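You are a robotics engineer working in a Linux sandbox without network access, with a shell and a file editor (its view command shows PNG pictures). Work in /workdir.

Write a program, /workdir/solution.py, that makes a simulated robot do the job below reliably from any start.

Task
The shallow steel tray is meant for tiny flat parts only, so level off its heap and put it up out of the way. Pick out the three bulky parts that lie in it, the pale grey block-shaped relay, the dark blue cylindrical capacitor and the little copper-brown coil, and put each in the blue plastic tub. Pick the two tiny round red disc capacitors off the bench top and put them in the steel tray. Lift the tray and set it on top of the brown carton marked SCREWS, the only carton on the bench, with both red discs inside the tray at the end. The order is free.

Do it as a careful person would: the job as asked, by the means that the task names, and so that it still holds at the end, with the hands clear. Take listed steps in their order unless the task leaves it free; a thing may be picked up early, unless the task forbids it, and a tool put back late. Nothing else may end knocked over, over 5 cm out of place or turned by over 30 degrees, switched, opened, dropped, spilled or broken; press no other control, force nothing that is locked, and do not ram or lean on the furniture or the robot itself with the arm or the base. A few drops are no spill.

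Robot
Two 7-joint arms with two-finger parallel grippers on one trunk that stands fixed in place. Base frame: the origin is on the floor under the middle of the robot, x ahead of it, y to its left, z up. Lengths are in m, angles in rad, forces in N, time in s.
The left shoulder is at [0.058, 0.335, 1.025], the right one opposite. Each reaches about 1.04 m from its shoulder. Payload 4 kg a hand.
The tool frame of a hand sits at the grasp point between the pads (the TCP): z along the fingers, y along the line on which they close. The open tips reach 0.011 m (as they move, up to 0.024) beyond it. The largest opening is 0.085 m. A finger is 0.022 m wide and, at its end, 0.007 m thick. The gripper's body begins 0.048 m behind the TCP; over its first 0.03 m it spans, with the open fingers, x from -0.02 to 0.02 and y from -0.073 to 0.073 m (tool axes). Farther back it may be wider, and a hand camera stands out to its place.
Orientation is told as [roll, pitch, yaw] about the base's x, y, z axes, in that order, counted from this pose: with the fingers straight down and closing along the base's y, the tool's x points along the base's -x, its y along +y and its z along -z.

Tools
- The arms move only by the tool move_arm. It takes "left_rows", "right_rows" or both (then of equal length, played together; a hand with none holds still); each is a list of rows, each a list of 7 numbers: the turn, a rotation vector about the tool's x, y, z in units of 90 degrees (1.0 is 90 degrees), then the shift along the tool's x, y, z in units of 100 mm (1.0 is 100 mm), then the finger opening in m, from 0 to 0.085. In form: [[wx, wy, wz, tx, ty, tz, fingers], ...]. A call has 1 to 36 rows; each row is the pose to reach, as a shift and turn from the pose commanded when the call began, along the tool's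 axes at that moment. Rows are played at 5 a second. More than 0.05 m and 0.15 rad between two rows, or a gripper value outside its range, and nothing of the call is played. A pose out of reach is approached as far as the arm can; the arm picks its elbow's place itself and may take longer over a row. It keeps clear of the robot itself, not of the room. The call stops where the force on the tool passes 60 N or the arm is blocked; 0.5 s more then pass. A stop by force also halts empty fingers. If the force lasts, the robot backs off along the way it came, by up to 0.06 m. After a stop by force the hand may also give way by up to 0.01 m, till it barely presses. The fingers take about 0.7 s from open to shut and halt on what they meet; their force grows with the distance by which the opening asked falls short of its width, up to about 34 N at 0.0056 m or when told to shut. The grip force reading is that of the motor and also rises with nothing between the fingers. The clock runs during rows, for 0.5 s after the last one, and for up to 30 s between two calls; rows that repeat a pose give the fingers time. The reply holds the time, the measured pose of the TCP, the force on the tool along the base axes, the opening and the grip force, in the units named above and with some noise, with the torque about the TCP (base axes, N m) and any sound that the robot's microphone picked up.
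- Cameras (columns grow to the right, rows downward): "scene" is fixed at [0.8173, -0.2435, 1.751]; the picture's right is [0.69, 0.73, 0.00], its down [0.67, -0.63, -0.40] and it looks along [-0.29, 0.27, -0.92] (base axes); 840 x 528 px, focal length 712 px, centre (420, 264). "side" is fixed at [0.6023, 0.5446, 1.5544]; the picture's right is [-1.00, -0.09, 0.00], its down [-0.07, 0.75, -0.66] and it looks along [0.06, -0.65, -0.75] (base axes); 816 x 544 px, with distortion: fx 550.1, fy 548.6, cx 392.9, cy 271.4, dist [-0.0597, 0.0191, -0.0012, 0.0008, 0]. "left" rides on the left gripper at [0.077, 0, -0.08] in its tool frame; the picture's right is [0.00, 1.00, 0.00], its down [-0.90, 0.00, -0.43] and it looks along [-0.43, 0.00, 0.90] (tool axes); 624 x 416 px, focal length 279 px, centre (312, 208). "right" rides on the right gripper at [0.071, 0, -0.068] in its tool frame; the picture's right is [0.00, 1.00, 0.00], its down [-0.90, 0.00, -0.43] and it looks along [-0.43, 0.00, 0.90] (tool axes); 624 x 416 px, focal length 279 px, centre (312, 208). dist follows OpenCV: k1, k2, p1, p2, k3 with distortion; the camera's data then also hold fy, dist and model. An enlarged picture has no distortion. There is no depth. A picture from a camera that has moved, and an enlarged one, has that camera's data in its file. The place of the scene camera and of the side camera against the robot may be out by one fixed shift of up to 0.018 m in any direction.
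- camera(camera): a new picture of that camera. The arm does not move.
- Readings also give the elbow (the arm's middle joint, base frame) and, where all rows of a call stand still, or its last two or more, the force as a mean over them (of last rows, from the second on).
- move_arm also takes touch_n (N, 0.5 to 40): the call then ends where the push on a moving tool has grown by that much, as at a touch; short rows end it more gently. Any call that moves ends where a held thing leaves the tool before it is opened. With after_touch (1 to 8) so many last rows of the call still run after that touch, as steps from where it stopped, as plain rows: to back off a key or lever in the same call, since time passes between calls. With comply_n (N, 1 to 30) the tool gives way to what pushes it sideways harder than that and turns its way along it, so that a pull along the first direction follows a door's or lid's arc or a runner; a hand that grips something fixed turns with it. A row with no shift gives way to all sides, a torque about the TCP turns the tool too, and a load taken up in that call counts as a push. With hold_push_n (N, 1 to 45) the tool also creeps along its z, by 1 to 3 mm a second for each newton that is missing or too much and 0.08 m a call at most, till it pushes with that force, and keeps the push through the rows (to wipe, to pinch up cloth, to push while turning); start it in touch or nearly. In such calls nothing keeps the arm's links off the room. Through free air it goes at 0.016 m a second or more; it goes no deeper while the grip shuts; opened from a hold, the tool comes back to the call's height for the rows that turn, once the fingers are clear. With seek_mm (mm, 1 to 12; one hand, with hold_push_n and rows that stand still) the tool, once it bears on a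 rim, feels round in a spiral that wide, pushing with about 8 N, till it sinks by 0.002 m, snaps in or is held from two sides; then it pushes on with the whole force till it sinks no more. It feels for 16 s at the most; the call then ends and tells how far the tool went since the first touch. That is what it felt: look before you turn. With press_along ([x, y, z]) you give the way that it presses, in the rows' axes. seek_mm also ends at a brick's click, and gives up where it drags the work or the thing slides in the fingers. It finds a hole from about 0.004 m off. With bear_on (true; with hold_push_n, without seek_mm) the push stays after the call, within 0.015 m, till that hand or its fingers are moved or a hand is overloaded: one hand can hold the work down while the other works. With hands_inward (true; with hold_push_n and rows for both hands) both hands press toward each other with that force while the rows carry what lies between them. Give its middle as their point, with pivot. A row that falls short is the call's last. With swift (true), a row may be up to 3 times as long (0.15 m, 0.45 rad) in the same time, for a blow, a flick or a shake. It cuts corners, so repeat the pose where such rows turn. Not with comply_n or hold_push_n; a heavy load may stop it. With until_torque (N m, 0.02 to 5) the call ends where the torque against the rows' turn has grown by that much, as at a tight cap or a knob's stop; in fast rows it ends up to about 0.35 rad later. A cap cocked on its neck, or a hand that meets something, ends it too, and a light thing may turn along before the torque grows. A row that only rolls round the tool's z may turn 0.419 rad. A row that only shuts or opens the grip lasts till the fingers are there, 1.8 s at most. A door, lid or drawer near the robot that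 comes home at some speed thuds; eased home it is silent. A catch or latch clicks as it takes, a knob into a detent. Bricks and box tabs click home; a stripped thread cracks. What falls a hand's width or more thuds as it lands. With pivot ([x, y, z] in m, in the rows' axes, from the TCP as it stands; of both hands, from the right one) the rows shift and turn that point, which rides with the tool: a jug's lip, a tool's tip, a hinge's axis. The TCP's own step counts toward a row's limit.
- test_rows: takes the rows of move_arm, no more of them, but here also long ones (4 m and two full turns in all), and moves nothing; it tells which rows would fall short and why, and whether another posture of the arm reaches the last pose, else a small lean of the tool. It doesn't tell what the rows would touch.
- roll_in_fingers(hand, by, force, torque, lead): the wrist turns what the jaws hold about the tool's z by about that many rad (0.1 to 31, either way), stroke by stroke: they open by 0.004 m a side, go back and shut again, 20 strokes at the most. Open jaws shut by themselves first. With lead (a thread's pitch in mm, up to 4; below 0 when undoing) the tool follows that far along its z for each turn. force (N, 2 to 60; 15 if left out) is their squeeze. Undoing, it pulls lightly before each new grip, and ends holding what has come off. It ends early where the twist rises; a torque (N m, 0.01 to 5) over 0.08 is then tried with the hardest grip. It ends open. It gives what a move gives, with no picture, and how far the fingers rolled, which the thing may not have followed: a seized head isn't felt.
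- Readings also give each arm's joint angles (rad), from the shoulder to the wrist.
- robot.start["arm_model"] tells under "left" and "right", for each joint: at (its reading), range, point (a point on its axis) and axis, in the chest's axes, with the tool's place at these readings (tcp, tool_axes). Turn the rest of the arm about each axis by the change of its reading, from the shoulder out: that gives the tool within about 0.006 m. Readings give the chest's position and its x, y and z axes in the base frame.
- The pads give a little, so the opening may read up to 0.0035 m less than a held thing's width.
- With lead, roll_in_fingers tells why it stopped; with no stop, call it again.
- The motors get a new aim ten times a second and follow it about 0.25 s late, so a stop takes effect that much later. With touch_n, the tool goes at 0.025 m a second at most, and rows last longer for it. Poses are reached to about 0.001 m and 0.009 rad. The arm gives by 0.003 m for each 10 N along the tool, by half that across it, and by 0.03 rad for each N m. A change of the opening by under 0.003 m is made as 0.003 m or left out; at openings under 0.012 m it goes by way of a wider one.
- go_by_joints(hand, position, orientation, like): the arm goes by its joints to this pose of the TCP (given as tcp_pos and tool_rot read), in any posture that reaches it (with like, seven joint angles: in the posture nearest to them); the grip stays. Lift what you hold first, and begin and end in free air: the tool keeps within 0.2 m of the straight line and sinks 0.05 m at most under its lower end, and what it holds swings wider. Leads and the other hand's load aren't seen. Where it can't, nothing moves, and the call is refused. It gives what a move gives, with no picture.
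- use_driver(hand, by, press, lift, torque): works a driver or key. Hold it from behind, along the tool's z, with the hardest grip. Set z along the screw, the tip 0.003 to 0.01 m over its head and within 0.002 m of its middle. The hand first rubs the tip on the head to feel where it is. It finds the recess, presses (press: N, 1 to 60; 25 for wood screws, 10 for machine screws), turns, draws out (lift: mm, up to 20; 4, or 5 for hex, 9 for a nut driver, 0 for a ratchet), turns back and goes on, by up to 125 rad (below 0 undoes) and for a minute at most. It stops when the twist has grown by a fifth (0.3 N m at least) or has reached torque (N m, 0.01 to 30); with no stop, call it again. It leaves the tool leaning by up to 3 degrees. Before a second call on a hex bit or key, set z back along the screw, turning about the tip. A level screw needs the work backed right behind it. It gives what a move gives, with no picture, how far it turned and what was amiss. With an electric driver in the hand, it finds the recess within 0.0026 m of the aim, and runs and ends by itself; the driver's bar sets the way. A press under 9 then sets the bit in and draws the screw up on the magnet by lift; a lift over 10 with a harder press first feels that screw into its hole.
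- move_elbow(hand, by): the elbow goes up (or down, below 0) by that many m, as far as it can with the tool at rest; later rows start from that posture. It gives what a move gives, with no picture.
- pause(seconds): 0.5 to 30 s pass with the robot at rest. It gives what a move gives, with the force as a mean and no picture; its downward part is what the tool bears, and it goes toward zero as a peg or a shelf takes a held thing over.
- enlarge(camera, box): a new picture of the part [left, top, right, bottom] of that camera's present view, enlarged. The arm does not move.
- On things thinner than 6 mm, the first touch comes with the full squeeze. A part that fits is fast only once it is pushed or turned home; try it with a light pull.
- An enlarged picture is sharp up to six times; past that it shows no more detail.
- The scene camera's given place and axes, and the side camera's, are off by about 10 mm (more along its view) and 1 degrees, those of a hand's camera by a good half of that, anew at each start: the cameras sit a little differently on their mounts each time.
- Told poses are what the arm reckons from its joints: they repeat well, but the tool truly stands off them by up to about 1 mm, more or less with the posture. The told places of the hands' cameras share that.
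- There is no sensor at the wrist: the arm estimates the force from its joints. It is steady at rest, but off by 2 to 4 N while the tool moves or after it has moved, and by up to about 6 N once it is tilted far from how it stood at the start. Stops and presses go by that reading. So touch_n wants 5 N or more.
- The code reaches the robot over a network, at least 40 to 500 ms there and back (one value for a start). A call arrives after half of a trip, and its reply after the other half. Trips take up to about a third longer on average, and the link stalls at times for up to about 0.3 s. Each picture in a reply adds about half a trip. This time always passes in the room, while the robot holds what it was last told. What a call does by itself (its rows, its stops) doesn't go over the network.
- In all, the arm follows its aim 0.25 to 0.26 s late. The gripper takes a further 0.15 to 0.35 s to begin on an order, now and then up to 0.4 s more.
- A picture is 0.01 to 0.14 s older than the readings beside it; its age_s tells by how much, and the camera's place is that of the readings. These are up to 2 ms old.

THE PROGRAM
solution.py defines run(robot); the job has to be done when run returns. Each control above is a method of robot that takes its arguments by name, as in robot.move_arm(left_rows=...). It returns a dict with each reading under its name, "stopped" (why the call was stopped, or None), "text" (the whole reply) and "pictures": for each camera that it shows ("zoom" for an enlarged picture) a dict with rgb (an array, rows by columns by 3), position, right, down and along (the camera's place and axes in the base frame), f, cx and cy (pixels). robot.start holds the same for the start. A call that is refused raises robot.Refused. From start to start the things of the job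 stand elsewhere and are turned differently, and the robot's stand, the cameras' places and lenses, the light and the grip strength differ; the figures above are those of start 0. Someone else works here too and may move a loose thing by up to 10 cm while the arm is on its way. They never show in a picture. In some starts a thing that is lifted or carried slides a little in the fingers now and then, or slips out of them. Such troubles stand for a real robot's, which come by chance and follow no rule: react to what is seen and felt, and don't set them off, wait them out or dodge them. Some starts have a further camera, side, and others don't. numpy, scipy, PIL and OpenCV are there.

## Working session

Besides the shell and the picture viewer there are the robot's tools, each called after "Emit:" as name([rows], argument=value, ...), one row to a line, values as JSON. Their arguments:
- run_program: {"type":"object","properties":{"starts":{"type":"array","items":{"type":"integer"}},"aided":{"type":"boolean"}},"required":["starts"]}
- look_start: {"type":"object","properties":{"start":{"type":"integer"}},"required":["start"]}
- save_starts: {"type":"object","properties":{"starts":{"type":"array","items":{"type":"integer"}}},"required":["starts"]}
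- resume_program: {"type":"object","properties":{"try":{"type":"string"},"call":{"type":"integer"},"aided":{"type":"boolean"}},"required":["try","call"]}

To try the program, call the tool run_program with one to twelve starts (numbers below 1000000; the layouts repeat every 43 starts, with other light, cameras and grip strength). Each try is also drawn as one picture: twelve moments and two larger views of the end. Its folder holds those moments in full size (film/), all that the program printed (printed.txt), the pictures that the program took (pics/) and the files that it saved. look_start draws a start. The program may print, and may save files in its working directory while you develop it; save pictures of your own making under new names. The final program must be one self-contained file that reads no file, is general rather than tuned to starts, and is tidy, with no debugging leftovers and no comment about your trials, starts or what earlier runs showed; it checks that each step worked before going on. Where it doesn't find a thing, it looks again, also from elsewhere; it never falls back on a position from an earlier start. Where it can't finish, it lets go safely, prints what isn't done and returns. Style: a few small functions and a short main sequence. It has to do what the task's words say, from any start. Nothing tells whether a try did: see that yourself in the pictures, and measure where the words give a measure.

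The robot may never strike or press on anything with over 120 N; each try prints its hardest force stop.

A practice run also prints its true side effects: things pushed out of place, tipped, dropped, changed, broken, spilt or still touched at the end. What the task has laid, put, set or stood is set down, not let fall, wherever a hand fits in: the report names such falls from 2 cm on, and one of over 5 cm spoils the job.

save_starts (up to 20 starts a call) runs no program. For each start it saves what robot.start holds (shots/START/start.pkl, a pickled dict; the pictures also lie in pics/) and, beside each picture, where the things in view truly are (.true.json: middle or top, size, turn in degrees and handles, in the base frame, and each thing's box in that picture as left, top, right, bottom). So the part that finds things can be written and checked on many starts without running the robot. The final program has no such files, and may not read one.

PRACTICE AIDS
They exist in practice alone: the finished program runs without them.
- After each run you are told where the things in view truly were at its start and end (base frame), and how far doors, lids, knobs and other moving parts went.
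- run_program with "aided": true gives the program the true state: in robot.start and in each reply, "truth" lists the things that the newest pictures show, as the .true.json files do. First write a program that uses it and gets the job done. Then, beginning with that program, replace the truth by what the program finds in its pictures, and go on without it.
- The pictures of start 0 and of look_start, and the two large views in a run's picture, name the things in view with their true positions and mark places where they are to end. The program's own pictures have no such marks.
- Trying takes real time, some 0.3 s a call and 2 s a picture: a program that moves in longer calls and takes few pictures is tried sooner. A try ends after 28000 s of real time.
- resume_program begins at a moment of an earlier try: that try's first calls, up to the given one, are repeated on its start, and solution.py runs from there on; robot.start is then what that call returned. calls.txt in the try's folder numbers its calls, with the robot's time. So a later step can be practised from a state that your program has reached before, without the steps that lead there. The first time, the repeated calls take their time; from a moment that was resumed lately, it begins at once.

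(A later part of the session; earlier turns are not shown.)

Emit:
run_program(starts=[15,58,101,144,187,230], aided=true)

```text
start 15: the program ran to its end; ended at 1225 s after 753 calls; force stops 0; side effects: none; picture: runs/024_start15/film.png
truly, at the start (base frame, m): relay middle [0.77, -0.01, 0.775], turned 180.0 degrees; blue parts tub middle [0.84, -0.175, 0.78], turned -150.0 degrees; capacitor middle [0.692, -0.006, 0.771], turned -90.0 degrees; choke coil middle [0.734, -0.012, 0.77], turned 180.0 degrees; disc capacitor middle [0.738, 0.278, 0.762], turned -53.0 degrees; parts tray middle [0.73, -0.01, 0.77], turned 175.0 degrees; disc capacitor middle [0.793, 0.08, 0.762], turned 63.0 degrees; spares box middle [0.64, -0.201, 0.805], turned 12.0 degrees; far socket switch middle [0.573, 0.345, 0.798], turned to -10.0 degrees (shut -10.0, open 10.0); iron rest middle [0.615, 0.12, 0.782], turned -92.0 degrees; black plug adapter middle [0.564, 0.401, 0.812], turned -120.0 degrees; heat sink middle [0.624, 0.284, 0.775], turned -130.0 degrees; middle socket switch middle [0.596, 0.383, 0.798], turned to -10.0 degrees (shut -10.0, open 10.0); extension board middle [0.579, 0.392, 0.778], turned -120.0 degrees; orange iron plug middle [0.59, 0.434, 0.808], turned -120.0 degrees; near socket switch middle [0.617, 0.419, 0.798], turned to -10.0 degrees (shut -10.0, open 10.0)
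truly, at the end (base frame, m): relay middle [0.77, -0.01, 0.775], turned 180.0 degrees; blue parts tub middle [0.84, -0.175, 0.78], turned -150.0 degrees; capacitor middle [0.692, -0.006, 0.771], turned -90.0 degrees; choke coil middle [0.734, -0.012, 0.77], turned 180.0 degrees; disc capacitor middle [0.65, 0.316, 0.762], turned 129.0 degrees; parts tray middle [0.73, -0.01, 0.77], turned 175.0 degrees; disc capacitor middle [0.793, 0.08, 0.762], turned 63.0 degrees; spares box middle [0.64, -0.201, 0.805], turned 12.0 degrees; far socket switch middle [0.573, 0.344, 0.798], turned to -10.0 degrees (shut -10.0, open 10.0); middle socket switch middle [0.596, 0.383, 0.798], turned to -10.0 degrees (shut -10.0, open 10.0); black plug adapter middle [0.564, 0.401, 0.812], turned -120.0 degrees; heat sink middle [0.634, 0.272, 0.775], turned -130.0 degrees; soldering iron middle [0.621, 0.349, 0.773], turned -123.0 degrees; screw middle [0.671, 0.317, 0.762], turned 126.0 degrees; diode middle [0.671, 0.331, 0.761], turned -60.0 degrees; screw middle [0.674, 0.345, 0.762], turned 60.0 degrees
truly, parts that move: far socket switch turns from -10 (shut) to 10 (open) degrees: -10 at the start, -10 to -10 on the way, -10 at the end; middle socket switch turns from -10 (shut) to 10 (open) degrees: -10 at the start, -10 to -10 on the way, -10 at the end; near socket switch turns from -10 (shut) to 10 (open) degrees: -10 at the start, -10 to -10 on the way, -10 at the end; tester switch turns from -10 (shut) to 10 (open) degrees: -10 at the start, -10 to -10 on the way, -10 at the end; red slider slides from 0 (shut) to 12 (open) mm: -0 at the start, -0 to -0 on the way, -0 at the end; sprung battery contact slides from 0 (shut) to 4 (open) mm: -0 at the start, -0 to -0 on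 the way, -0 at the end; black test button slides from 0 (shut) to 1 (open) mm: -0 at the start, -0 to -0 on the way, -0 at the end

start 58: the program ran to its end; ended at 1266 s after 709 calls; force stops 0; side effects: none; picture: runs/024_start58/film.png
truly, at the start (base frame, m): relay middle [0.77, -0.01, 0.775], turned -180.0 degrees; blue parts tub middle [0.84, -0.175, 0.78], turned -150.0 degrees; capacitor middle [0.692, -0.006, 0.771], turned -90.0 degrees; choke coil middle [0.734, -0.012, 0.77], turned -180.0 degrees; disc capacitor middle [0.738, 0.278, 0.762], turned -53.0 degrees; parts tray middle [0.73, -0.01, 0.77], turned 175.0 degrees; disc capacitor middle [0.793, 0.08, 0.762], turned 63.0 degrees; spares box middle [0.64, -0.201, 0.805], turned 12.0 degrees; iron rest middle [0.615, 0.12, 0.782], turned -92.0 degrees; far socket switch middle [0.573, 0.345, 0.798], turned to -10.0 degrees (shut -10.0, open 10.0); black plug adapter middle [0.564, 0.401, 0.812], turned -120.0 degrees; heat sink middle [0.624, 0.284, 0.775], turned -130.0 degrees; middle socket switch middle [0.595, 0.383, 0.798], turned to -10.0 degrees (shut -10.0, open 10.0); extension board middle [0.578, 0.393, 0.778], turned -120.0 degrees; orange iron plug middle [0.59, 0.434, 0.808], turned -120.0 degrees; AV line tester middle [0.73, 0.15, 0.777], turned -176.0 degrees
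truly, at the end (base frame, m): relay middle [0.77, -0.01, 0.775], turned -180.0 degrees; blue parts tub middle [0.84, -0.175, 0.78], turned -150.0 degrees; capacitor middle [0.692, -0.006, 0.771], turned -90.0 degrees; choke coil middle [0.734, -0.012, 0.77], turned -180.0 degrees; disc capacitor middle [0.73, 0.3, 0.762], turned 70.0 degrees; parts tray middle [0.73, -0.01, 0.77], turned 175.0 degrees; disc capacitor middle [0.793, 0.08, 0.762], turned 63.0 degrees; spares box middle [0.64, -0.201, 0.805], turned 12.0 degrees; black jumper wire middle [0.732, 0.308, 0.761]; diode middle [0.767, 0.29, 0.761], turned -170.0 degrees; red slider middle [0.704, 0.354, 0.774], slid to 0.0 (shut 0.0, open 0.012); resistor middle [0.753, 0.344, 0.761], turned -63.0 degrees; slide switch middle [0.703, 0.352, 0.765], turned -95.0 degrees; disc capacitor middle [0.759, 0.344, 0.762], turned -59.0 degrees; screw middle [0.673, 0.315, 0.762], turned 130.0 degrees; screw middle [0.774, 0.261, 0.762], turned 40.0 degrees
truly, parts that move: far socket switch turns from -10 (shut) to 10 (open) degrees: -10 at the start, -10 to -10 on the way, -10 at the end; middle socket switch turns from -10 (shut) to 10 (open) degrees: -10 at the start, -10 to -10 on the way, -10 at the end; tester switch turns from -10 (shut) to 10 (open) degrees: -10 at the start, -10 to -10 on the way, -10 at the end; sprung battery contact slides from 0 (shut) to 4 (open) mm: -0 at the start, -0 to -0 on the way, -0 at the end; black test button slides from 0 (shut) to 1 (open) mm: -0 at the start, -0 to -0 on the way, -0 at the end; red slider slides from 0 (shut) to 12 (open) mm: -0 at the start, -0 to -0 on the way, 0 at the end

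start 101: the program ran to its end; ended at 466 s after 306 calls; force stops 0; side effects: none; picture: runs/024_start101/film.png
truly, at the start (base frame, m): relay middle [0.77, -0.01, 0.775], turned 180.0 degrees; blue parts tub middle [0.84, -0.175, 0.78], turned -150.0 degrees; capacitor middle [0.692, -0.006, 0.771], turned -90.0 degrees; choke coil middle [0.734, -0.012, 0.77], turned 180.0 degrees; disc capacitor middle [0.738, 0.278, 0.762], turned -53.0 degrees; parts tray middle [0.73, -0.01, 0.77], turned 175.0 degrees; disc capacitor middle [0.793, 0.08, 0.762], turned 63.0 degrees; spares box middle [0.64, -0.201, 0.805], turned 12.0 degrees; far socket switch middle [0.573, 0.345, 0.798], turned to -10.0 degrees (shut -10.0, open 10.0); black plug adapter middle [0.564, 0.401, 0.812], turned -120.0 degrees; iron rest middle [0.615, 0.12, 0.782], turned -92.0 degrees; middle socket switch middle [0.596, 0.383, 0.798], turned to -10.0 degrees (shut -10.0, open 10.0); heat sink middle [0.624, 0.284, 0.775], turned -130.0 degrees; orange iron plug middle [0.59, 0.434, 0.808], turned -120.0 degrees; extension board middle [0.579, 0.392, 0.778], turned -120.0 degrees; near socket switch middle [0.617, 0.419, 0.798], turned to -10.0 degrees (shut -10.0, open 10.0)
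truly, at the end (base frame, m): relay middle [0.77, -0.01, 0.775], turned 180.0 degrees; blue parts tub middle [0.84, -0.175, 0.78], turned -150.0 degrees; capacitor middle [0.692, -0.006, 0.771], turned -90.0 degrees; choke coil middle [0.734, -0.012, 0.77], turned 180.0 degrees; disc capacitor middle [0.681, 0.264, 0.767], turned 110.0 degrees; parts tray middle [0.73, -0.01, 0.77], turned 175.0 degrees; disc capacitor middle [0.793, 0.08, 0.762], turned 63.0 degrees; spares box middle [0.64, -0.201, 0.805], turned 12.0 degrees; heat sink middle [0.624, 0.284, 0.775], turned -130.0 degrees; screw middle [0.677, 0.317, 0.762], turned 122.0 degrees; diode middle [0.671, 0.331, 0.761], turned -60.0 degrees; far socket switch middle [0.573, 0.345, 0.798], turned to -10.0 degrees (shut -10.0, open 10.0); screw middle [0.674, 0.345, 0.762], turned 60.0 degrees; black jumper wire middle [0.723, 0.307, 0.761]; red slider middle [0.705, 0.353, 0.774], slid to -0.0 (shut 0.0, open 0.012); slide switch middle [0.704, 0.351, 0.765], turned -94.0 degrees
truly, parts that move: far socket switch turns from -10 (shut) to 10 (open) degrees: -10 at the start, -10 to -10 on the way, -10 at the end; middle socket switch turns from -10 (shut) to 10 (open) degrees: -10 at the start, -10 to -10 on the way, -10 at the end; near socket switch turns from -10 (shut) to 10 (open) degrees: -10 at the start, -10 to -10 on the way, -10 at the end; tester switch turns from -10 (shut) to 10 (open) degrees: -10 at the start, -10 to -10 on the way, -10 at the end; sprung battery contact slides from 0 (shut) to 4 (open) mm: -0 at the start, -0 to -0 on the way, -0 at the end; black test button slides from 0 (shut) to 1 (open) mm: -0 at the start, -0 to -0 on the way, -0 at the end; red slider slides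 from 0 (shut) to 12 (open) mm: -0 at the start, -0 to -0 on the way, -0 at the end

start 144: the program ran to its end; ended at 916 s after 627 calls; force stops 0; side effects: slide switch tipped; slide switch was pushed out of place; picture: runs/024_start144/film.png
truly, at the start (base frame, m): relay middle [0.77, -0.01, 0.775], turned -180.0 degrees; blue parts tub middle [0.84, -0.175, 0.78], turned -150.0 degrees; capacitor middle [0.692, -0.006, 0.771], turned -90.0 degrees; choke coil middle [0.734, -0.012, 0.77], turned -180.0 degrees; disc capacitor middle [0.738, 0.278, 0.762], turned -53.0 degrees; parts tray middle [0.73, -0.01, 0.77], turned 175.0 degrees; disc capacitor middle [0.793, 0.08, 0.762], turned 63.0 degrees; spares box middle [0.64, -0.201, 0.805], turned 12.0 degrees; far socket switch middle [0.573, 0.345, 0.798], turned to -10.0 degrees (shut -10.0, open 10.0); iron rest middle [0.615, 0.12, 0.782], turned -92.0 degrees; black plug adapter middle [0.564, 0.401, 0.812], turned -120.0 degrees; heat sink middle [0.624, 0.284, 0.775], turned -130.0 degrees; middle socket switch middle [0.595, 0.383, 0.798], turned to -10.0 degrees (shut -10.0, open 10.0); extension board middle [0.578, 0.393, 0.778], turned -120.0 degrees; orange iron plug middle [0.59, 0.434, 0.808], turned -120.0 degrees; near socket switch middle [0.616, 0.419, 0.798], turned to -10.0 degrees (shut -10.0, open 10.0)
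truly, at the end (base frame, m): relay middle [0.77, -0.01, 0.775], turned -180.0 degrees; blue parts tub middle [0.84, -0.175, 0.78], turned -150.0 degrees; capacitor middle [0.692, -0.006, 0.771], turned -90.0 degrees; choke coil middle [0.734, -0.012, 0.77], turned -180.0 degrees; disc capacitor middle [0.655, 0.309, 0.762], turned 99.0 degrees; parts tray middle [0.73, -0.01, 0.77], turned 175.0 degrees; disc capacitor middle [0.793, 0.08, 0.762], turned 63.0 degrees; spares box middle [0.64, -0.201, 0.805], turned 12.0 degrees; heat sink middle [0.62, 0.29, 0.775], turned -117.0 degrees; screw middle [0.675, 0.319, 0.762], turned 160.0 degrees; diode middle [0.671, 0.331, 0.761], turned -60.0 degrees; screw middle [0.673, 0.346, 0.762], turned 60.0 degrees; far socket switch middle [0.573, 0.345, 0.798], turned to -10.0 degrees (shut -10.0, open 10.0); soldering iron middle [0.621, 0.35, 0.773], turned -123.0 degrees; slide switch middle [0.708, 0.348, 0.77], turned -107.0 degrees; middle socket switch middle [0.595, 0.383, 0.798], turned to -10.0 degrees (shut -10.0, open 10.0)
truly, parts that move: far socket switch turns from -10 (shut) to 10 (open) degrees: -10 at the start, -10 to -10 on the way, -10 at the end; middle socket switch turns from -10 (shut) to 10 (open) degrees: -10 at the start, -10 to -10 on the way, -10 at the end; near socket switch turns from -10 (shut) to 10 (open) degrees: -10 at the start, -10 to -10 on the way, -10 at the end; tester switch turns from -10 (shut) to 10 (open) degrees: -10 at the start, -10 to -10 on the way, -10 at the end; sprung battery contact slides from 0 (shut) to 4 (open) mm: -0 at the start, -0 to -0 on the way, -0 at the end; black test button slides from 0 (shut) to 1 (open) mm: -0 at the start, -0 to -0 on the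 way, -0 at the end; red slider slides from 0 (shut) to 12 (open) mm: -0 at the start, -0 to -0 on the way, 0 at the end

start 187: the program ran to its end; ended at 101 s after 51 calls; force stops 0; side effects: none; picture: runs/024_start187/film.png
truly, at the start (base frame, m): relay middle [0.77, -0.01, 0.775], turned 180.0 degrees; blue parts tub middle [0.84, -0.175, 0.78], turned -150.0 degrees; capacitor middle [0.692, -0.006, 0.771], turned -90.0 degrees; choke coil middle [0.734, -0.012, 0.77], turned 180.0 degrees; disc capacitor middle [0.738, 0.278, 0.762], turned -53.0 degrees; parts tray middle [0.73, -0.01, 0.77], turned 175.0 degrees; disc capacitor middle [0.793, 0.08, 0.762], turned 63.0 degrees; spares box middle [0.64, -0.201, 0.805], turned 12.0 degrees; far socket switch middle [0.573, 0.345, 0.798], turned to -10.0 degrees (shut -10.0, open 10.0); black plug adapter middle [0.564, 0.401, 0.812], turned -120.0 degrees; heat sink middle [0.624, 0.284, 0.775], turned -130.0 degrees; middle socket switch middle [0.596, 0.383, 0.798], turned to -10.0 degrees (shut -10.0, open 10.0); iron rest middle [0.615, 0.12, 0.782], turned -92.0 degrees; orange iron plug middle [0.59, 0.434, 0.808], turned -120.0 degrees; extension board middle [0.579, 0.392, 0.778], turned -120.0 degrees; near socket switch middle [0.617, 0.419, 0.798], turned to -10.0 degrees (shut -10.0, open 10.0)
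truly, at the end (base frame, m): relay middle [0.77, -0.01, 0.775], turned 180.0 degrees; blue parts tub middle [0.84, -0.175, 0.78], turned -150.0 degrees; capacitor middle [0.692, -0.006, 0.771], turned -90.0 degrees; choke coil middle [0.734, -0.012, 0.77], turned 180.0 degrees; disc capacitor middle [0.68, 0.258, 0.763], turned -72.0 degrees; parts tray middle [0.73, -0.01, 0.77], turned 175.0 degrees; disc capacitor middle [0.793, 0.08, 0.762], turned 63.0 degrees; spares box middle [0.64, -0.201, 0.805], turned 12.0 degrees; screw middle [0.673, 0.315, 0.762], turned 130.0 degrees; red slider middle [0.705, 0.353, 0.774], slid to -0.0 (shut 0.0, open 0.012); black jumper wire middle [0.722, 0.308, 0.761]; diode middle [0.671, 0.331, 0.761], turned -60.0 degrees; slide switch middle [0.704, 0.351, 0.765], turned -94.0 degrees; heat sink middle [0.624, 0.284, 0.775], turned -130.0 degrees; screw middle [0.674, 0.345, 0.762], turned 60.0 degrees; resistor middle [0.725, 0.348, 0.761], turned -100.0 degrees
truly, parts that move: far socket switch turns from -10 (shut) to 10 (open) degrees: -10 at the start, -10 to -10 on the way, -10 at the end; middle socket switch turns from -10 (shut) to 10 (open) degrees: -10 at the start, -10 to -10 on the way, -10 at the end; near socket switch turns from -10 (shut) to 10 (open) degrees: -10 at the start, -10 to -10 on the way, -10 at the end; tester switch turns from -10 (shut) to 10 (open) degrees: -10 at the start, -10 to -10 on the way, -10 at the end; sprung battery contact slides from 0 (shut) to 4 (open) mm: -0 at the start, -0 to -0 on the way, -0 at the end; black test button slides from 0 (shut) to 1 (open) mm: -0 at the start, -0 to -0 on the way, -0 at the end; red slider slides from 0 (shut) to 12 (open) mm: -0 at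 the start, -0 to -0 on the way, -0 at the end

start 230: the program ran to its end; ended at 1164 s after 754 calls; force stops 0; side effects: none; picture: runs/024_start230/film.png
truly, at the start (base frame, m): relay middle [0.77, -0.01, 0.775], turned 180.0 degrees; blue parts tub middle [0.84, -0.175, 0.78], turned -150.0 degrees; capacitor middle [0.692, -0.006, 0.771], turned -90.0 degrees; choke coil middle [0.734, -0.012, 0.77], turned 180.0 degrees; disc capacitor middle [0.738, 0.278, 0.762], turned -53.0 degrees; parts tray middle [0.73, -0.01, 0.77], turned 175.0 degrees; disc capacitor middle [0.793, 0.08, 0.762], turned 63.0 degrees; spares box middle [0.64, -0.201, 0.805], turned 12.0 degrees; far socket switch middle [0.573, 0.345, 0.798], turned to -10.0 degrees (shut -10.0, open 10.0); black plug adapter middle [0.564, 0.401, 0.812], turned -120.0 degrees; iron rest middle [0.615, 0.12, 0.782], turned -92.0 degrees; heat sink middle [0.624, 0.284, 0.775], turned -130.0 degrees; middle socket switch middle [0.596, 0.383, 0.798], turned to -10.0 degrees (shut -10.0, open 10.0); extension board middle [0.579, 0.392, 0.778], turned -120.0 degrees; orange iron plug middle [0.59, 0.434, 0.808], turned -120.0 degrees; near socket switch middle [0.617, 0.419, 0.798], turned to -10.0 degrees (shut -10.0, open 10.0)
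truly, at the end (base frame, m): relay middle [0.77, -0.01, 0.775], turned 180.0 degrees; blue parts tub middle [0.84, -0.175, 0.78], turned -150.0 degrees; capacitor middle [0.692, -0.006, 0.771], turned -90.0 degrees; choke coil middle [0.734, -0.012, 0.77], turned 180.0 degrees; disc capacitor middle [0.712, 0.287, 0.762], turned -120.0 degrees; parts tray middle [0.73, -0.01, 0.77], turned 175.0 degrees; disc capacitor middle [0.793, 0.08, 0.762], turned 63.0 degrees; spares box middle [0.64, -0.201, 0.805], turned 12.0 degrees; black jumper wire middle [0.724, 0.303, 0.761]; screw middle [0.673, 0.315, 0.762], turned 130.0 degrees; heat sink middle [0.624, 0.284, 0.775], turned -130.0 degrees; diode middle [0.671, 0.331, 0.761], turned -60.0 degrees; diode middle [0.767, 0.289, 0.761], turned -170.0 degrees; screw middle [0.774, 0.26, 0.762], turned 40.0 degrees; red slider middle [0.706, 0.356, 0.774], slid to 0.0 (shut 0.0, open 0.012); screw middle [0.674, 0.345, 0.762], turned 60.0 degrees
truly, parts that move: far socket switch turns from -10 (shut) to 10 (open) degrees: -10 at the start, -10 to -10 on the way, -10 at the end; middle socket switch turns from -10 (shut) to 10 (open) degrees: -10 at the start, -10 to -10 on the way, -10 at the end; near socket switch turns from -10 (shut) to 10 (open) degrees: -10 at the start, -10 to -10 on the way, -10 at the end; tester switch turns from -10 (shut) to 10 (open) degrees: -10 at the start, -10 to -10 on the way, -10 at the end; sprung battery contact slides from 0 (shut) to 4 (open) mm: -0 at the start, -0 to -0 on the way, -0 at the end; black test button slides from 0 (shut) to 1 (open) mm: -0 at the start, -0 to -0 on the way, -0 at the end; red slider slides from 0 (shut) to 12 (open) mm: -0 at the start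, -0 to -0 on the way, 0 at the end
```

```bash
cd /workdir && ls && wc -l src/* && cat xr.py && cat x24.py && head -30 runs/024_start15/out.txt
```

```text
__pycache__
base.py
build.sh
dev.py
dl.sh
ed.py
fid.py
fid2.py
fid3.py
fid4.py
fid5.py
fid6.py
fid7.py
fid8.py
lg.py
lit.py
lit2.py
lit3.py
mont.py
pics
probe2.py
runs
shots
show.sh
sim.py
sm.sh
solution.py
src
start0
t1.py
t10.py
t11.py
t12.py
t13.py
t2.py
t3.py
t4.py
t5.py
t6.py
t7.py
t8.py
t9.py
tab.py
tab2.py
vt.py
x15.py
x17.py
x19.py
x22.py
x23.py
x24.py
xd.py
xr.py
xs.py
  157 src/a_geom.py
  255 src/b_vision.py
  190 src/c_arm.py
  160 src/d_plan.py
  220 src/e_job.py
   82 src/z_dev.py
 1064 total
import sys,glob,collections,numpy as np
R=[]
for a in sys.argv[1:]:
  for f in sorted(glob.glob(f'runs/{a}_*/out.txt')):
    for l in open(f):
        if "'res'" in l: R.append(dict(eval(l[l.index('{'):]),run=f[5:-8]))
G=collections.defaultdict(list)
for r in R:
    k=r['kind']; sk=abs((r['rel']+45)%90-45) if k!='lead' else abs(r['rel']); r['sk']=sk
    G[k,sk if k=='lead' else 0,r['lean']].append(r)
for k in sorted(G):
    print('%4s %d l%2d'%k,*['%s%.1f%s%s'%({'OK':'Y','miss':'M','lift':'L','shake':'S'}[r['res']],r['along']-r['e2'][0],'s%d'%r['sk'] if r['sk'] and k[0]!='lead' else '','(%s,%s,w%.0f)'%(r['mv'] and int(r['mv']),r['turn'] and r['turn']*int(np.sign(r['rel']) or 1),r['w']) if r['res']!='OK' or k[0]=='lead' else '') for r in sorted(G[k],key=lambda r:r['along']-r['e2'][0])])
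for k in('e1','e2'): A=np.array([r[k] for r in R]); print(k,A.mean(0).round(2),A.std(0).round(2))


def lab(robot,choose,count,home=(.730,.296),last=(.738,.278)):
    import time
    warnings.simplefilter("ignore")
    arm=Arm(robot,'left'); f=open('out.txt','w'); fj=open('joints.txt','w'); arm.calibrate()
    rng=np.random.default_rng(int(abs(arm.calibration[0][0])*1e9)%100000)
    home=np.r_[home,arm.bench]; S={'T':None,'yaw':0,'tilt':0}; last=np.r_[last,arm.bench]
    cam=robot.enlarge
    class R:
        def __getattr__(s,k): return getattr(robot,k)
        def move_arm(s,**k):
            o=robot.move_arm(**k); print(np.round(o['left_joint angles'],2).tolist(),o['left_elbow'],o['left_tcp_pos'],o['left_tool_rot'],[l[:200] for l in o['text'].split('\n') if 'reach' in l],file=fj,flush=True); return o
        def enlarge(s,**k):
            o=cam(**k); S['T']=[t for t in o.get('truth',[]) if t['name']=='disc capacitor' and t['size'][0]>.0165 and np.hypot(*(t['centre']-home)[:2])<.12]
            if S['T']: S['yaw']=np.radians(S['T'][0]['yaw']); S['tilt']=S['T'][0]['tilt']
            return o
    arm.robot=R()
    def refind(p):
        for k in range(2):
            arm.travel(arm.viewpoint(p,.22),.06,WIDE)
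            v=[arm.look(p,3 if k<1 else 1.5)]; d=locate(v,DISC,p,.04+.05*k,sure=1.1)
            if d and S['T']: 
                if is_round(v,d): return replace(d,yaw=S['yaw'])
    def see(d,r=.008):
        v=[arm.look_past_fingers(d.foot,3)]; s=locate(v,DISC,d.foot,r,sure=1.05)
        return s and replace(s,yaw=S['yaw'])
    d=refind(last); t0=time.time()
    for n in range(count):
        if d is None: print('disc gone',file=f,flush=True); break
        def pose(d):
            h=d.yaw+np.radians(t['rel']); u=np.array([np.cos(h),np.sin(h),0])
            p=frame(apply(d.pose,np.array([t['spot'],0,0])),attitude(h,np.radians(t['lean'])))
            p=shifted(p,HALF_PAD*p[:3,0]-t['along']*.001*u-tip(t['op'])*p[:3,2]); return p
        for _ in range(500):
            t=choose(rng,np.linalg.norm(d.foot-home)>.012); p=pose(d)
            if abs(wrap(d.yaw+np.radians(t['rel'])))<1.3 and arm.reaches(p): break
        grip=replace(GRIPS[DISC][-1 if t['kind']=='len' else 2],squeeze=t['sq'])
        why=arm.travel(backed(p,.05),.06,max(t['op'],.014))
        if why:
            print(n,'short',why,t,file=f,flush=True); arm.park(); o=robot.go_by_joints(hand='left',position=robot.start['left_tcp_pos'],orientation=robot.start['left_tool_rot'],like=robot.start['left_joint angles']); arm.reading=o; print('BYJ',o['text'],file=fj); d=refind(d.foot); continue
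        s=see(d,.02)
        if t['kind']=='top': arm.set_fingers(0)
        if not s: d=refind(d.foot); continue
        d=s; p=pose(d); tilt0=S['tilt']
        if t['kind']=='top':
            p=shifted(p,.004*UP); T=arm.touch_down(p); arm.go(shifted(arm.pose,-t['press']*.001*UP)); F=arm.reading['left_force'][2]; q=arm.pose
            h=wrap(d.yaw+np.radians(t['rel'])); turn=-np.sign(h)*.8; to=d.foot+(home-d.foot)*(1,1,0)+rng.uniform(-.008,.008,3)*(1,1,0)
            q=shifted(q,-t['press']*.0005*UP)
            arm.go(*[frame(d.foot+(to-d.foot)*k,Rotation.from_euler('z',turn*k))@frame(-d.foot,Rotation.identity())@q for k in np.linspace(.1,1,10)],step=.02)
            F2=arm.reading['left_force'][2]; arm.go(shifted(arm.pose,.01*UP),backed(shifted(arm.pose,.01*UP),.04),step=.02); arm.set_fingers(.016)
            d2=see(replace(d,foot=to),.025) or refind(d.foot)
            print(n,'TOP',t,'T %.1f F %.1f %.1f'%(T*1000,F,F2),d2 and 'drag %.1f off %.1f turn %.0f of %.0f tilt %d/%d'%(np.linalg.norm(to-d.foot)*1000,np.linalg.norm(d2.foot-to)*1000,np.degrees(wrap(d2.yaw-d.yaw)),np.degrees(turn),tilt0,S['tilt']),file=f,flush=True); d=d2; continue
        T=arm.touch_down(p); s=see(replace(d,foot=d.foot+T*UP))
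        if not s or T>.003:
            print(n,'bad touch',round(T*1000,1),t,file=f,flush=True); arm.go(backed(arm.pose,.045),step=.02); d=refind(d.foot); continue
        sc=s.score; e1=(s.foot-d.foot)@Rotation.from_euler('z',d.yaw+np.radians(t['rel'])).as_matrix()*1000; dy=np.degrees(wrap(s.yaw-d.yaw))
        p=shifted(p,s.foot-d.foot); arm.go(backed(arm.pose,-.0005))
        e2=(arm.pose-p)[:3,3]@Rotation.from_euler('z',d.yaw+np.radians(t['rel'])).as_matrix()*1000
        F=arm.reading['left_force'][2]
        if t.get('pre'): arm.set_fingers(t['pre'])
        arm.set_fingers(t['sq']); w=arm.width; g=arm.reading['left_grip_force']; res='miss'; w2=g2=0
        if arm.holds(grip):
            q=arm.pose; arm.load=Load(s,grip,q); res='lift'
            arm.go(shifted(q,.012*UP),step=.005)
            if arm.load: res='shake'; arm.go(shifted(q,(-.015,0,.012)),shifted(q,(0,0,.012)),step=.02)
            for _ in range(50):
                turn=rng.uniform(-1.2,1.2)-wrap(d.yaw+np.radians(t['rel']))
                q2=frame(home,Rotation.from_euler('z',turn))@frame(-d.foot,Rotation.identity())@q
                if arm.reaches(q2): break
            if arm.load: arm.go(shifted(q2,.012*UP),step=.02)
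            if arm.load: res='OK'; w2=arm.width; g2=arm.reading['left_grip_force']; arm.go(shifted(q2,.0005*UP),step=.003)
        arm.load=None; arm.set_fingers(min(t['op'],.024)); arm.go(backed(arm.pose,.05),step=.02)
        d2=(see(replace(d,foot=home),.02) if res=='OK' else see(d,.025)) or refind(d.foot)
        o=dict(t,res=res,T=round(T*1000,1),e1=e1[:2].round(1).tolist(),e2=e2.round(1).tolist(),dy=round(dy),sc=round(float(sc),2),F=F,w=round(w*1000,1),g=g,w2=round(w2*1000,1),g2=g2,tilt=tilt0,tilt2=S['tilt'],
               mv=d2 and round(float(np.linalg.norm(d2.foot-(home if res=='OK' else d.foot))*1000),1),turn=d2 and round(np.degrees(wrap(d2.yaw-d.yaw-(turn if res=='OK' else 0)))),at=d.foot[:2].round(3).tolist(),time=round(time.time()-t0))
        print(n,repr(o).replace('np.float64',''),file=f,flush=True); d=d2
    print(' '*2500)
0 {'kind': 'side', 'rel': 0, 'lean': 42, 'along': 0, 'spot': 0.0021000000000000003, 'op': (0.0155), 'sq': 0.0055, 'res': 'OK', 'T': (1.0), 'e1': [0.1, 0.5], 'e2': [0.6, -0.5, 0.3], 'dy': 0, 'sc': 1.41, 'F': 1.5, 'w': 9.2, 'g': 22.7, 'w2': 9.2, 'g2': 22.5, 'tilt': 2, 'tilt2': 2, 'mv': 1.5, 'turn': -2, 'at': [0.736, 0.28], 'time': 26}
1 {'kind': 'side', 'rel': 0, 'lean': 42, 'along': 0, 'spot': 0.0119, 'op': (0.0155), 'sq': 0.0055, 'res': 'miss', 'T': (0.5), 'e1': [2.0, -0.1], 'e2': [-1.0, 0.2, 0.0], 'dy': 0, 'sc': 1.45, 'F': 1.4, 'w': 5.9, 'g': 0.1, 'w2': 0, 'g2': 0, 'tilt': 2, 'tilt2': 2, 'mv': 6.4, 'turn': 23, 'at': [0.73, 0.297], 'time': 36}
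2 {'kind': 'side', 'rel': -36, 'lean': 42, 'along': 0, 'spot': 0.0039, 'op': (0.0226), 'sq': 0.0055, 'res': 'OK', 'T': (0.9), 'e1': [1.4, -0.1], 'e2': [-0.6, 0.4, 0.0], 'dy': 0, 'sc': 1.42, 'F': 1.6, 'w': 7.8, 'g': 21.8, 'w2': 7.8, 'g2': 22.4, 'tilt': 2, 'tilt2': 2, 'mv': 5.8, 'turn': -42, 'at': [0.726, 0.293], 'time': 70}
3 {'kind': 'side', 'rel': 0, 'lean': 34, 'along': 0, 'spot': 0.0045, 'op': (0.0155), 'sq': 0.0055, 'res': 'OK', 'T': (1.2), 'e1': [0.2, -0.1], 'e2': [-0.0, 0.2, 0.0], 'dy': 0, 'sc': 1.43, 'F': 0.3, 'w': 6.7, 'g': 4.8, 'w2': 6.7, 'g2': 5.1, 'tilt': 2, 'tilt2': 2, 'mv': 0.4, 'turn': 0, 'at': [0.732, 0.302], 'time': 98}
4 {'kind': 'side', 'rel': 0, 'lean': 42, 'along': 0, 'spot': 0.0016, 'op': (0.0155), 'sq': 0.0055, 'res': 'OK', 'T': (-0.5), 'e1': [0.5, -0.3], 'e2': [0.5, 0.1, -0.1], 'dy': 0, 'sc': 1.41, 'F': 4.1, 'w': 9.2, 'g': 11.9, 'w2': 9.2, 'g2': 11.2, 'tilt': 2, 'tilt2': 2, 'mv': 1.3, 'turn': -1, 'at': [0.73, 0.296], 'time': 115}
5 {'kind': 'side', 'rel': 0, 'lean': 10, 'along': 0, 'spot': 0.006900000000000001, 'op': (0.0155), 'sq': 0.0055, 'res': 'OK', 'T': (0.1), 'e1': [0.0, 0.4], 'e2': [-0.3, -0.8, 0.0], 'dy': 0, 'sc': 1.36, 'F': 2.4, 'w': 8.1, 'g': 8.5, 'w2': 8.1, 'g2': 8.7, 'tilt': 2, 'tilt2': 2, 'mv': 1.0, 'turn': 0, 'at': [0.73, 0.298], 'time': 134}
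6 {'kind': 'side', 'rel': -24, 'lean': 10, 'along': 0, 'spot': 0.0022, 'op': (0.0204), 'sq': 0.0055, 'res': 'miss', 'T': (0.6), 'e1': [0.7, 0.4], 'e2': [-0.2, 0.1, -0.1], 'dy': 0, 'sc': 1.44, 'F': 1.3, 'w': 5.9, 'g': 0.1, 'w2': 0, 'g2': 0, 'tilt': 2, 'tilt2': 2, 'mv': 10.6, 'turn': -22, 'at': [0.73, 0.295], 'time': 149}
7 {'kind': 'side', 'rel': 0, 'lean': 18, 'along': 0, 'spot': 0.0035, 'op': (0.0155), 'sq': 0.0055, 'res': 'OK', 'T': (0.2), 'e1': [0.5, 0.1], 'e2': [-0.2, -0.4, 0.0], 'dy': 0, 'sc': 1.45, 'F': 1.5, 'w': 7.0, 'g': 29.0, 'w2': 6.7, 'g2': 28.2, 'tilt': 2, 'tilt2': 2, 'mv': 0.8, 'turn': -2, 'at': [0.731, 0.306], 'time': 168}
8 {'kind': 'side', 'rel': 24, 'lean': 42, 'along': 0, 'spot': 0.0060999999999999995, 'op': (0.0204), 'sq': 0.0055, 'res': 'OK', 'T': (0.4), 'e1': [0.2, 0.1], 'e2': [0.8, 0.4, 0.1], 'dy': 0, 'sc': 1.41, 'F': 2.8, 'w': 7.0, 'g': 4.6, 'w2': 7.0, 'g2': 4.3, 'tilt': 2, 'tilt2': 2, 'mv': 3.1, 'turn': 21, 'at': [0.729, 0.296], 'time': 188}
9 {'kind': 'side', 'rel': 0, 'lean': 10, 'along': 0, 'spot': 0.0043, 'op': (0.0155), 'sq': 0.0055, 'res': 'OK', 'T': (0.1), 'e1': [0.1, 0.2], 'e2': [0.3, -0.5, 0.0], 'dy': 0, 'sc': 1.41, 'F': 2.8, 'w': 8.1, 'g': 5.3, 'w2': 8.1, 'g2': 5.2, 'tilt': 2, 'tilt2': 2, 'mv': 0.7, 'turn': -1, 'at': [0.733, 0.294], 'time': 205}
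10 {'kind': 'len', 'rel': -90, 'lean': 10, 'along': 2, 'spot': 0.004, 'op': 0.024, 'sq': 0.012, 'res': 'OK', 'T': (0.3), 'e1': [0.5, -0.2], 'e2': [-1.0, 0.4, 0.0], 'dy': 0, 'sc': 1.46, 'F': 2.9, 'w': 16.3, 'g': 16.9, 'w2': 16.3, 'g2': 17.0, 'tilt': 2, 'tilt2': 2, 'mv': 0.8, 'turn': 1, 'at': [0.73, 0.295], 'time': 231}
11 {'kind': 'side', 'rel': 180, 'lean': 34, 'along': 0, 'spot': 0.0094, 'op': (0.0155), 'sq': 0.0055, 'res': 'OK', 'T': (0.7), 'e1': [-0.2, 0.2], 'e2': [0.6, -0.3, -0.1], 'dy': 0, 'sc': 1.4, 'F': 1.8, 'w': 8.1, 'g': 7.1, 'w2': 8.1, 'g2': 7.4, 'tilt': 2, 'tilt2': 2, 'mv': 0.0, 'turn': 2, 'at': [0.73, 0.295], 'time': 253}
12 {'kind': 'side', 'rel': 144, 'lean': 34, 'along': 0, 'spot': 0.0035, 'op': (0.0226), 'sq': 0.0055, 'res': 'OK', 'T': (0.8), 'e1': [1.5, -0.5], 'e2': [-1.3, 0.7, 0.0], 'dy': 0, 'sc': 1.42, 'F': 1.3, 'w': 9.6, 'g': 16.2, 'w2': 9.2, 'g2': 16.6, 'tilt': 2, 'tilt2': 2, 'mv': 4.8, 'turn': -27, 'at': [0.73, 0.296], 'time': 275}
13 {'kind': 'side', 'rel': 180, 'lean': 10, 'along': 0, 'spot': 0.0105, 'op': (0.0155), 'sq': 0.0055, 'res': 'OK', 'T': (0.2), 'e1': [0.4, 0.3], 'e2': [-0.4, -0.2, -0.1], 'dy': 0, 'sc': 1.44, 'F': 2.1, 'w': 8.5, 'g': 9.8, 'w2': 8.5, 'g2': 9.0, 'tilt': 2, 'tilt2': 2, 'mv': 0.8, 'turn': -1, 'at': [0.726, 0.292], 'time': 296}
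14 {'kind': 'side', 'rel': 180, 'lean': 42, 'along': 0, 'spot': 0.008, 'op': (0.0155), 'sq': 0.0055, 'res': 'OK', 'T': (-0.8), 'e1': [0.4, -0.0], 'e2': [1.0, -0.7, -0.1], 'dy': 0, 'sc': 1.33, 'F': 3.5, 'w': 7.8, 'g': 6.4, 'w2': 7.8, 'g2': 7.0, 'tilt': 2, 'tilt2': 2, 'mv': 0.6, 'turn': 0, 'at': [0.729, 0.295], 'time': 318}
15 {'kind': 'side', 'rel': 180, 'lean': 18, 'along': 0, 'spot': 0.004900000000000001, 'op': (0.0155), 'sq': 0.0055, 'res': 'OK', 'T': (0.6), 'e1': [-1.2, 0.1], 'e2': [2.0, 0.1, 0.0], 'dy': 0, 'sc': 1.44, 'F': 1.1, 'w': 9.2, 'g': 12.9, 'w2': 9.2, 'g2': 12.9, 'tilt': 2, 'tilt2': 2, 'mv': 1.7, 'turn': 1, 'at': [0.732, 0.295], 'time': 338}
16 {'kind': 'side', 'rel': 216, 'lean': 34, 'along': 0, 'spot': 0.0047, 'op': (0.0226), 'sq': 0.0055, 'res': 'OK', 'T': (0.5), 'e1': [0.3, -0.1], 'e2': [0.5, 0.5, 0.0], 'dy': 0, 'sc': 1.4, 'F': 1.4, 'w': 7.0, 'g': 27.8, 'w2': 7.0, 'g2': 28.2, 'tilt': 2, 'tilt2': 2, 'mv': 1.9, 'turn': 31, 'at': [0.729, 0.298], 'time': 364}
17 {'kind': 'side', 'rel': 180, 'lean': 42, 'along': 0, 'spot': 0.012, 'op': (0.0155), 'sq': 0.0055, 'res': 'lift', 'T': (-0.8), 'e1': [0.4, -0.0], 'e2': [1.8, -0.2, 0.1], 'dy': 0, 'sc': 1.32, 'F': 3.8, 'w': 7.8, 'g': 8.1, 'w2': 0, 'g2': 0, 'tilt': 2, 'tilt2': 2, 'mv': 4.2, 'turn': -34, 'at': [0.729, 0.298], 'time': 378}
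18 {'kind': 'side', 'rel': 192, 'lean': 34, 'along': 0, 'spot': 0.0055, 'op': (0.018), 'sq': 0.0055, 'res': 'OK', 'T': (-0.6), 'e1': [0.5, -0.6], 'e2': [1.0, -0.4, 0.0], 'dy': 0, 'sc': 1.37, 'F': 3.4, 'w': 7.8, 'g': 15.3, 'w2': 7.8, 'g2': 15.6, 'tilt': 2, 'tilt2': 2, 'mv': 1.3, 'turn': 7, 'at': [0.733, 0.298], 'time': 400}
19 {'kind': 'side', 'rel': 132, 'lean': 26, 'along': 0, 'spot': 0.0033, 'op': (0.0244), 'sq': 0.0055, 'res': 'miss', 'T': (1.1), 'e1': [0.6, -0.0], 'e2': [-1.2, -0.2, 0.0], 'dy': 0, 'sc': 1.43, 'F': -0.7, 'w': 5.2, 'g': 0.2, 'w2': 0, 'g2': 0, 'tilt': 2, 'tilt2': 2, 'mv': 46.6, 'turn': 59, 'at': [0.731, 0.296], 'time': 418}
20 {'kind': 'side', 'rel': 180, 'lean': 34, 'along': 0, 'spot': 0.0057, 'op': (0.0155), 'sq': 0.0055, 'res': 'OK', 'T': (-0.4), 'e1': [0.5, -0.2], 'e2': [-0.2, -0.4, -0.1], 'dy': 0, 'sc': 1.4, 'F': 4.4, 'w': 7.0, 'g': 4.7, 'w2': 7.0, 'g2': 4.7, 'tilt': 2, 'tilt2': 2, 'mv': 0.8, 'turn': -1, 'at': [0.685, 0.303], 'time': 442}
21 {'kind': 'side', 'rel': 132, 'lean': 10, 'along': 0, 'spot': 0.0058, 'op': (0.0244), 'sq': 0.0055, 'res': 'miss', 'T': (0.6), 'e1': [0.3, -0.2], 'e2': [0.3, -0.1, 0.0], 'dy': 0, 'sc': 1.44, 'F': 2.1, 'w': 6.3, 'g': 0.5, 'w2': 0, 'g2': 0, 'tilt': 2, 'tilt2': 2, 'mv': 14.2, 'turn': 3, 'at': [0.73, 0.296], 'time': 457}
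22 {'kind': 'side', 'rel': 180, 'lean': 34, 'along': 0, 'spot': 0.0022, 'op': (0.0155), 'sq': 0.0055, 'res': 'OK', 'T': (1.2), 'e1': [1.5, -0.9], 'e2': [-0.7, 0.0, 0.0], 'dy': 1, 'sc': 1.39, 'F': 3.0, 'w': 7.8, 'g': 7.1, 'w2': 7.8, 'g2': 6.7, 'tilt': 2, 'tilt2': 2, 'mv': 4.1, 'turn': 4, 'at': [0.715, 0.294], 'time': 483}
23 {'kind': 'side', 'rel': 144, 'lean': 18, 'along': 0, 'spot': 0.004, 'op': (0.0226), 'sq': 0.0055, 'res': 'lift', 'T': (0.5), 'e1': [0.5, -0.5], 'e2': [0.4, 0.8, -0.1], 'dy': 0, 'sc': 1.44, 'F': 1.8, 'w': 9.2, 'g': 23.1, 'w2': 0, 'g2': 0, 'tilt': 2, 'tilt2': 2, 'mv': 2.0, 'turn': -14, 'at': [0.734, 0.299], 'time': 497}
24 {'kind': 'side', 'rel': 168, 'lean': 34, 'along': 0, 'spot': 0.0052, 'op': (0.018), 'sq': 0.0055, 'res': 'OK', 'T': (0.0), 'e1': [0.5, 0.2], 'e2': [-0.0, -0.5, 0.0], 'dy': 0, 'sc': 1.37, 'F': 2.9, 'w': 7.0, 'g': 18.3, 'w2': 7.0, 'g2': 18.5, 'tilt': 2, 'tilt2': 2, 'mv': 1.2, 'turn': -12, 'at': [0.732, 0.298], 'time': 517}
25 {'kind': 'side', 'rel': 156, 'lean': 42, 'along': 0, 'spot': 0.0064, 'op': (0.0204), 'sq': 0.0055, 'res': 'OK', 'T': (0.7), 'e1': [-0.2, -0.1], 'e2': [0.7, 0.1, 0.0], 'dy': 0, 'sc': 1.38, 'F': 1.7, 'w': 6.7, 'g': 23.7, 'w2': 6.7, 'g2': 22.6, 'tilt': 2, 'tilt2': 2, 'mv': 3.0, 'turn': -26, 'at': [0.73, 0.295], 'time': 537}
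26 {'kind': 'len', 'rel': -90, 'lean': 10, 'along': 2, 'spot': 0.004, 'op': 0.024, 'sq': 0.012, 'res': 'miss', 'T': (1.9), 'e1': [1.2, 0.6], 'e2': [-1.0, -0.5, -0.1], 'dy': 0, 'sc': 1.39, 'F': 2.8, 'w': 12.6, 'g': 3.5, 'w2': 0, 'g2': 0, 'tilt': 2, 'tilt2': 2, 'mv': 1.7, 'turn': 1, 'at': [0.727, 0.295], 'time': 554}
27 {'kind': 'side', 'rel': 180, 'lean': 26, 'along': 0, 'spot': 0.0046, 'op': (0.0155), 'sq': 0.0055, 'res': 'OK', 'T': (0.9), 'e1': [0.3, 0.4], 'e2': [-0.5, 0.0, 0.0], 'dy': 0, 'sc': 1.42, 'F': 1.8, 'w': 8.5, 'g': 6.8, 'w2': 8.5, 'g2': 6.5, 'tilt': 2, 'tilt2': 2, 'mv': 0.9, 'turn': -3, 'at': [0.726, 0.296], 'time': 574}
28 {'kind': 'side', 'rel': 192, 'lean': 42, 'along': 0, 'spot': 0.0023, 'op': (0.018), 'sq': 0.0055, 'res': 'OK', 'T': (1.0), 'e1': [0.4, -0.0], 'e2': [-0.7, -0.2, 0.1], 'dy': 0, 'sc': 1.39, 'F': 1.4, 'w': 8.5, 'g': 9.1, 'w2': 8.5, 'g2': 9.8, 'tilt': 2, 'tilt2': 2, 'mv': 0.2, 'turn': 3, 'at': [0.729, 0.296], 'time': 595}
29 {'kind': 'side', 'rel': 180, 'lean': 42, 'along': 0, 'spot': 0.006900000000000001, 'op': (0.0155), 'sq': 0.0055, 'res': 'OK', 'T': (0.2), 'e1': [0.2, 0.3], 'e2': [1.1, -0.3, 0.0], 'dy': 0, 'sc': 1.34, 'F': 1.4, 'w': 7.8, 'g': 5.6, 'w2': 7.8, 'g2': 5.4, 'tilt': 2, 'tilt2': 2, 'mv': 2.3, 'turn': -4, 'at': [0.73, 0.296], 'time': 618}
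```

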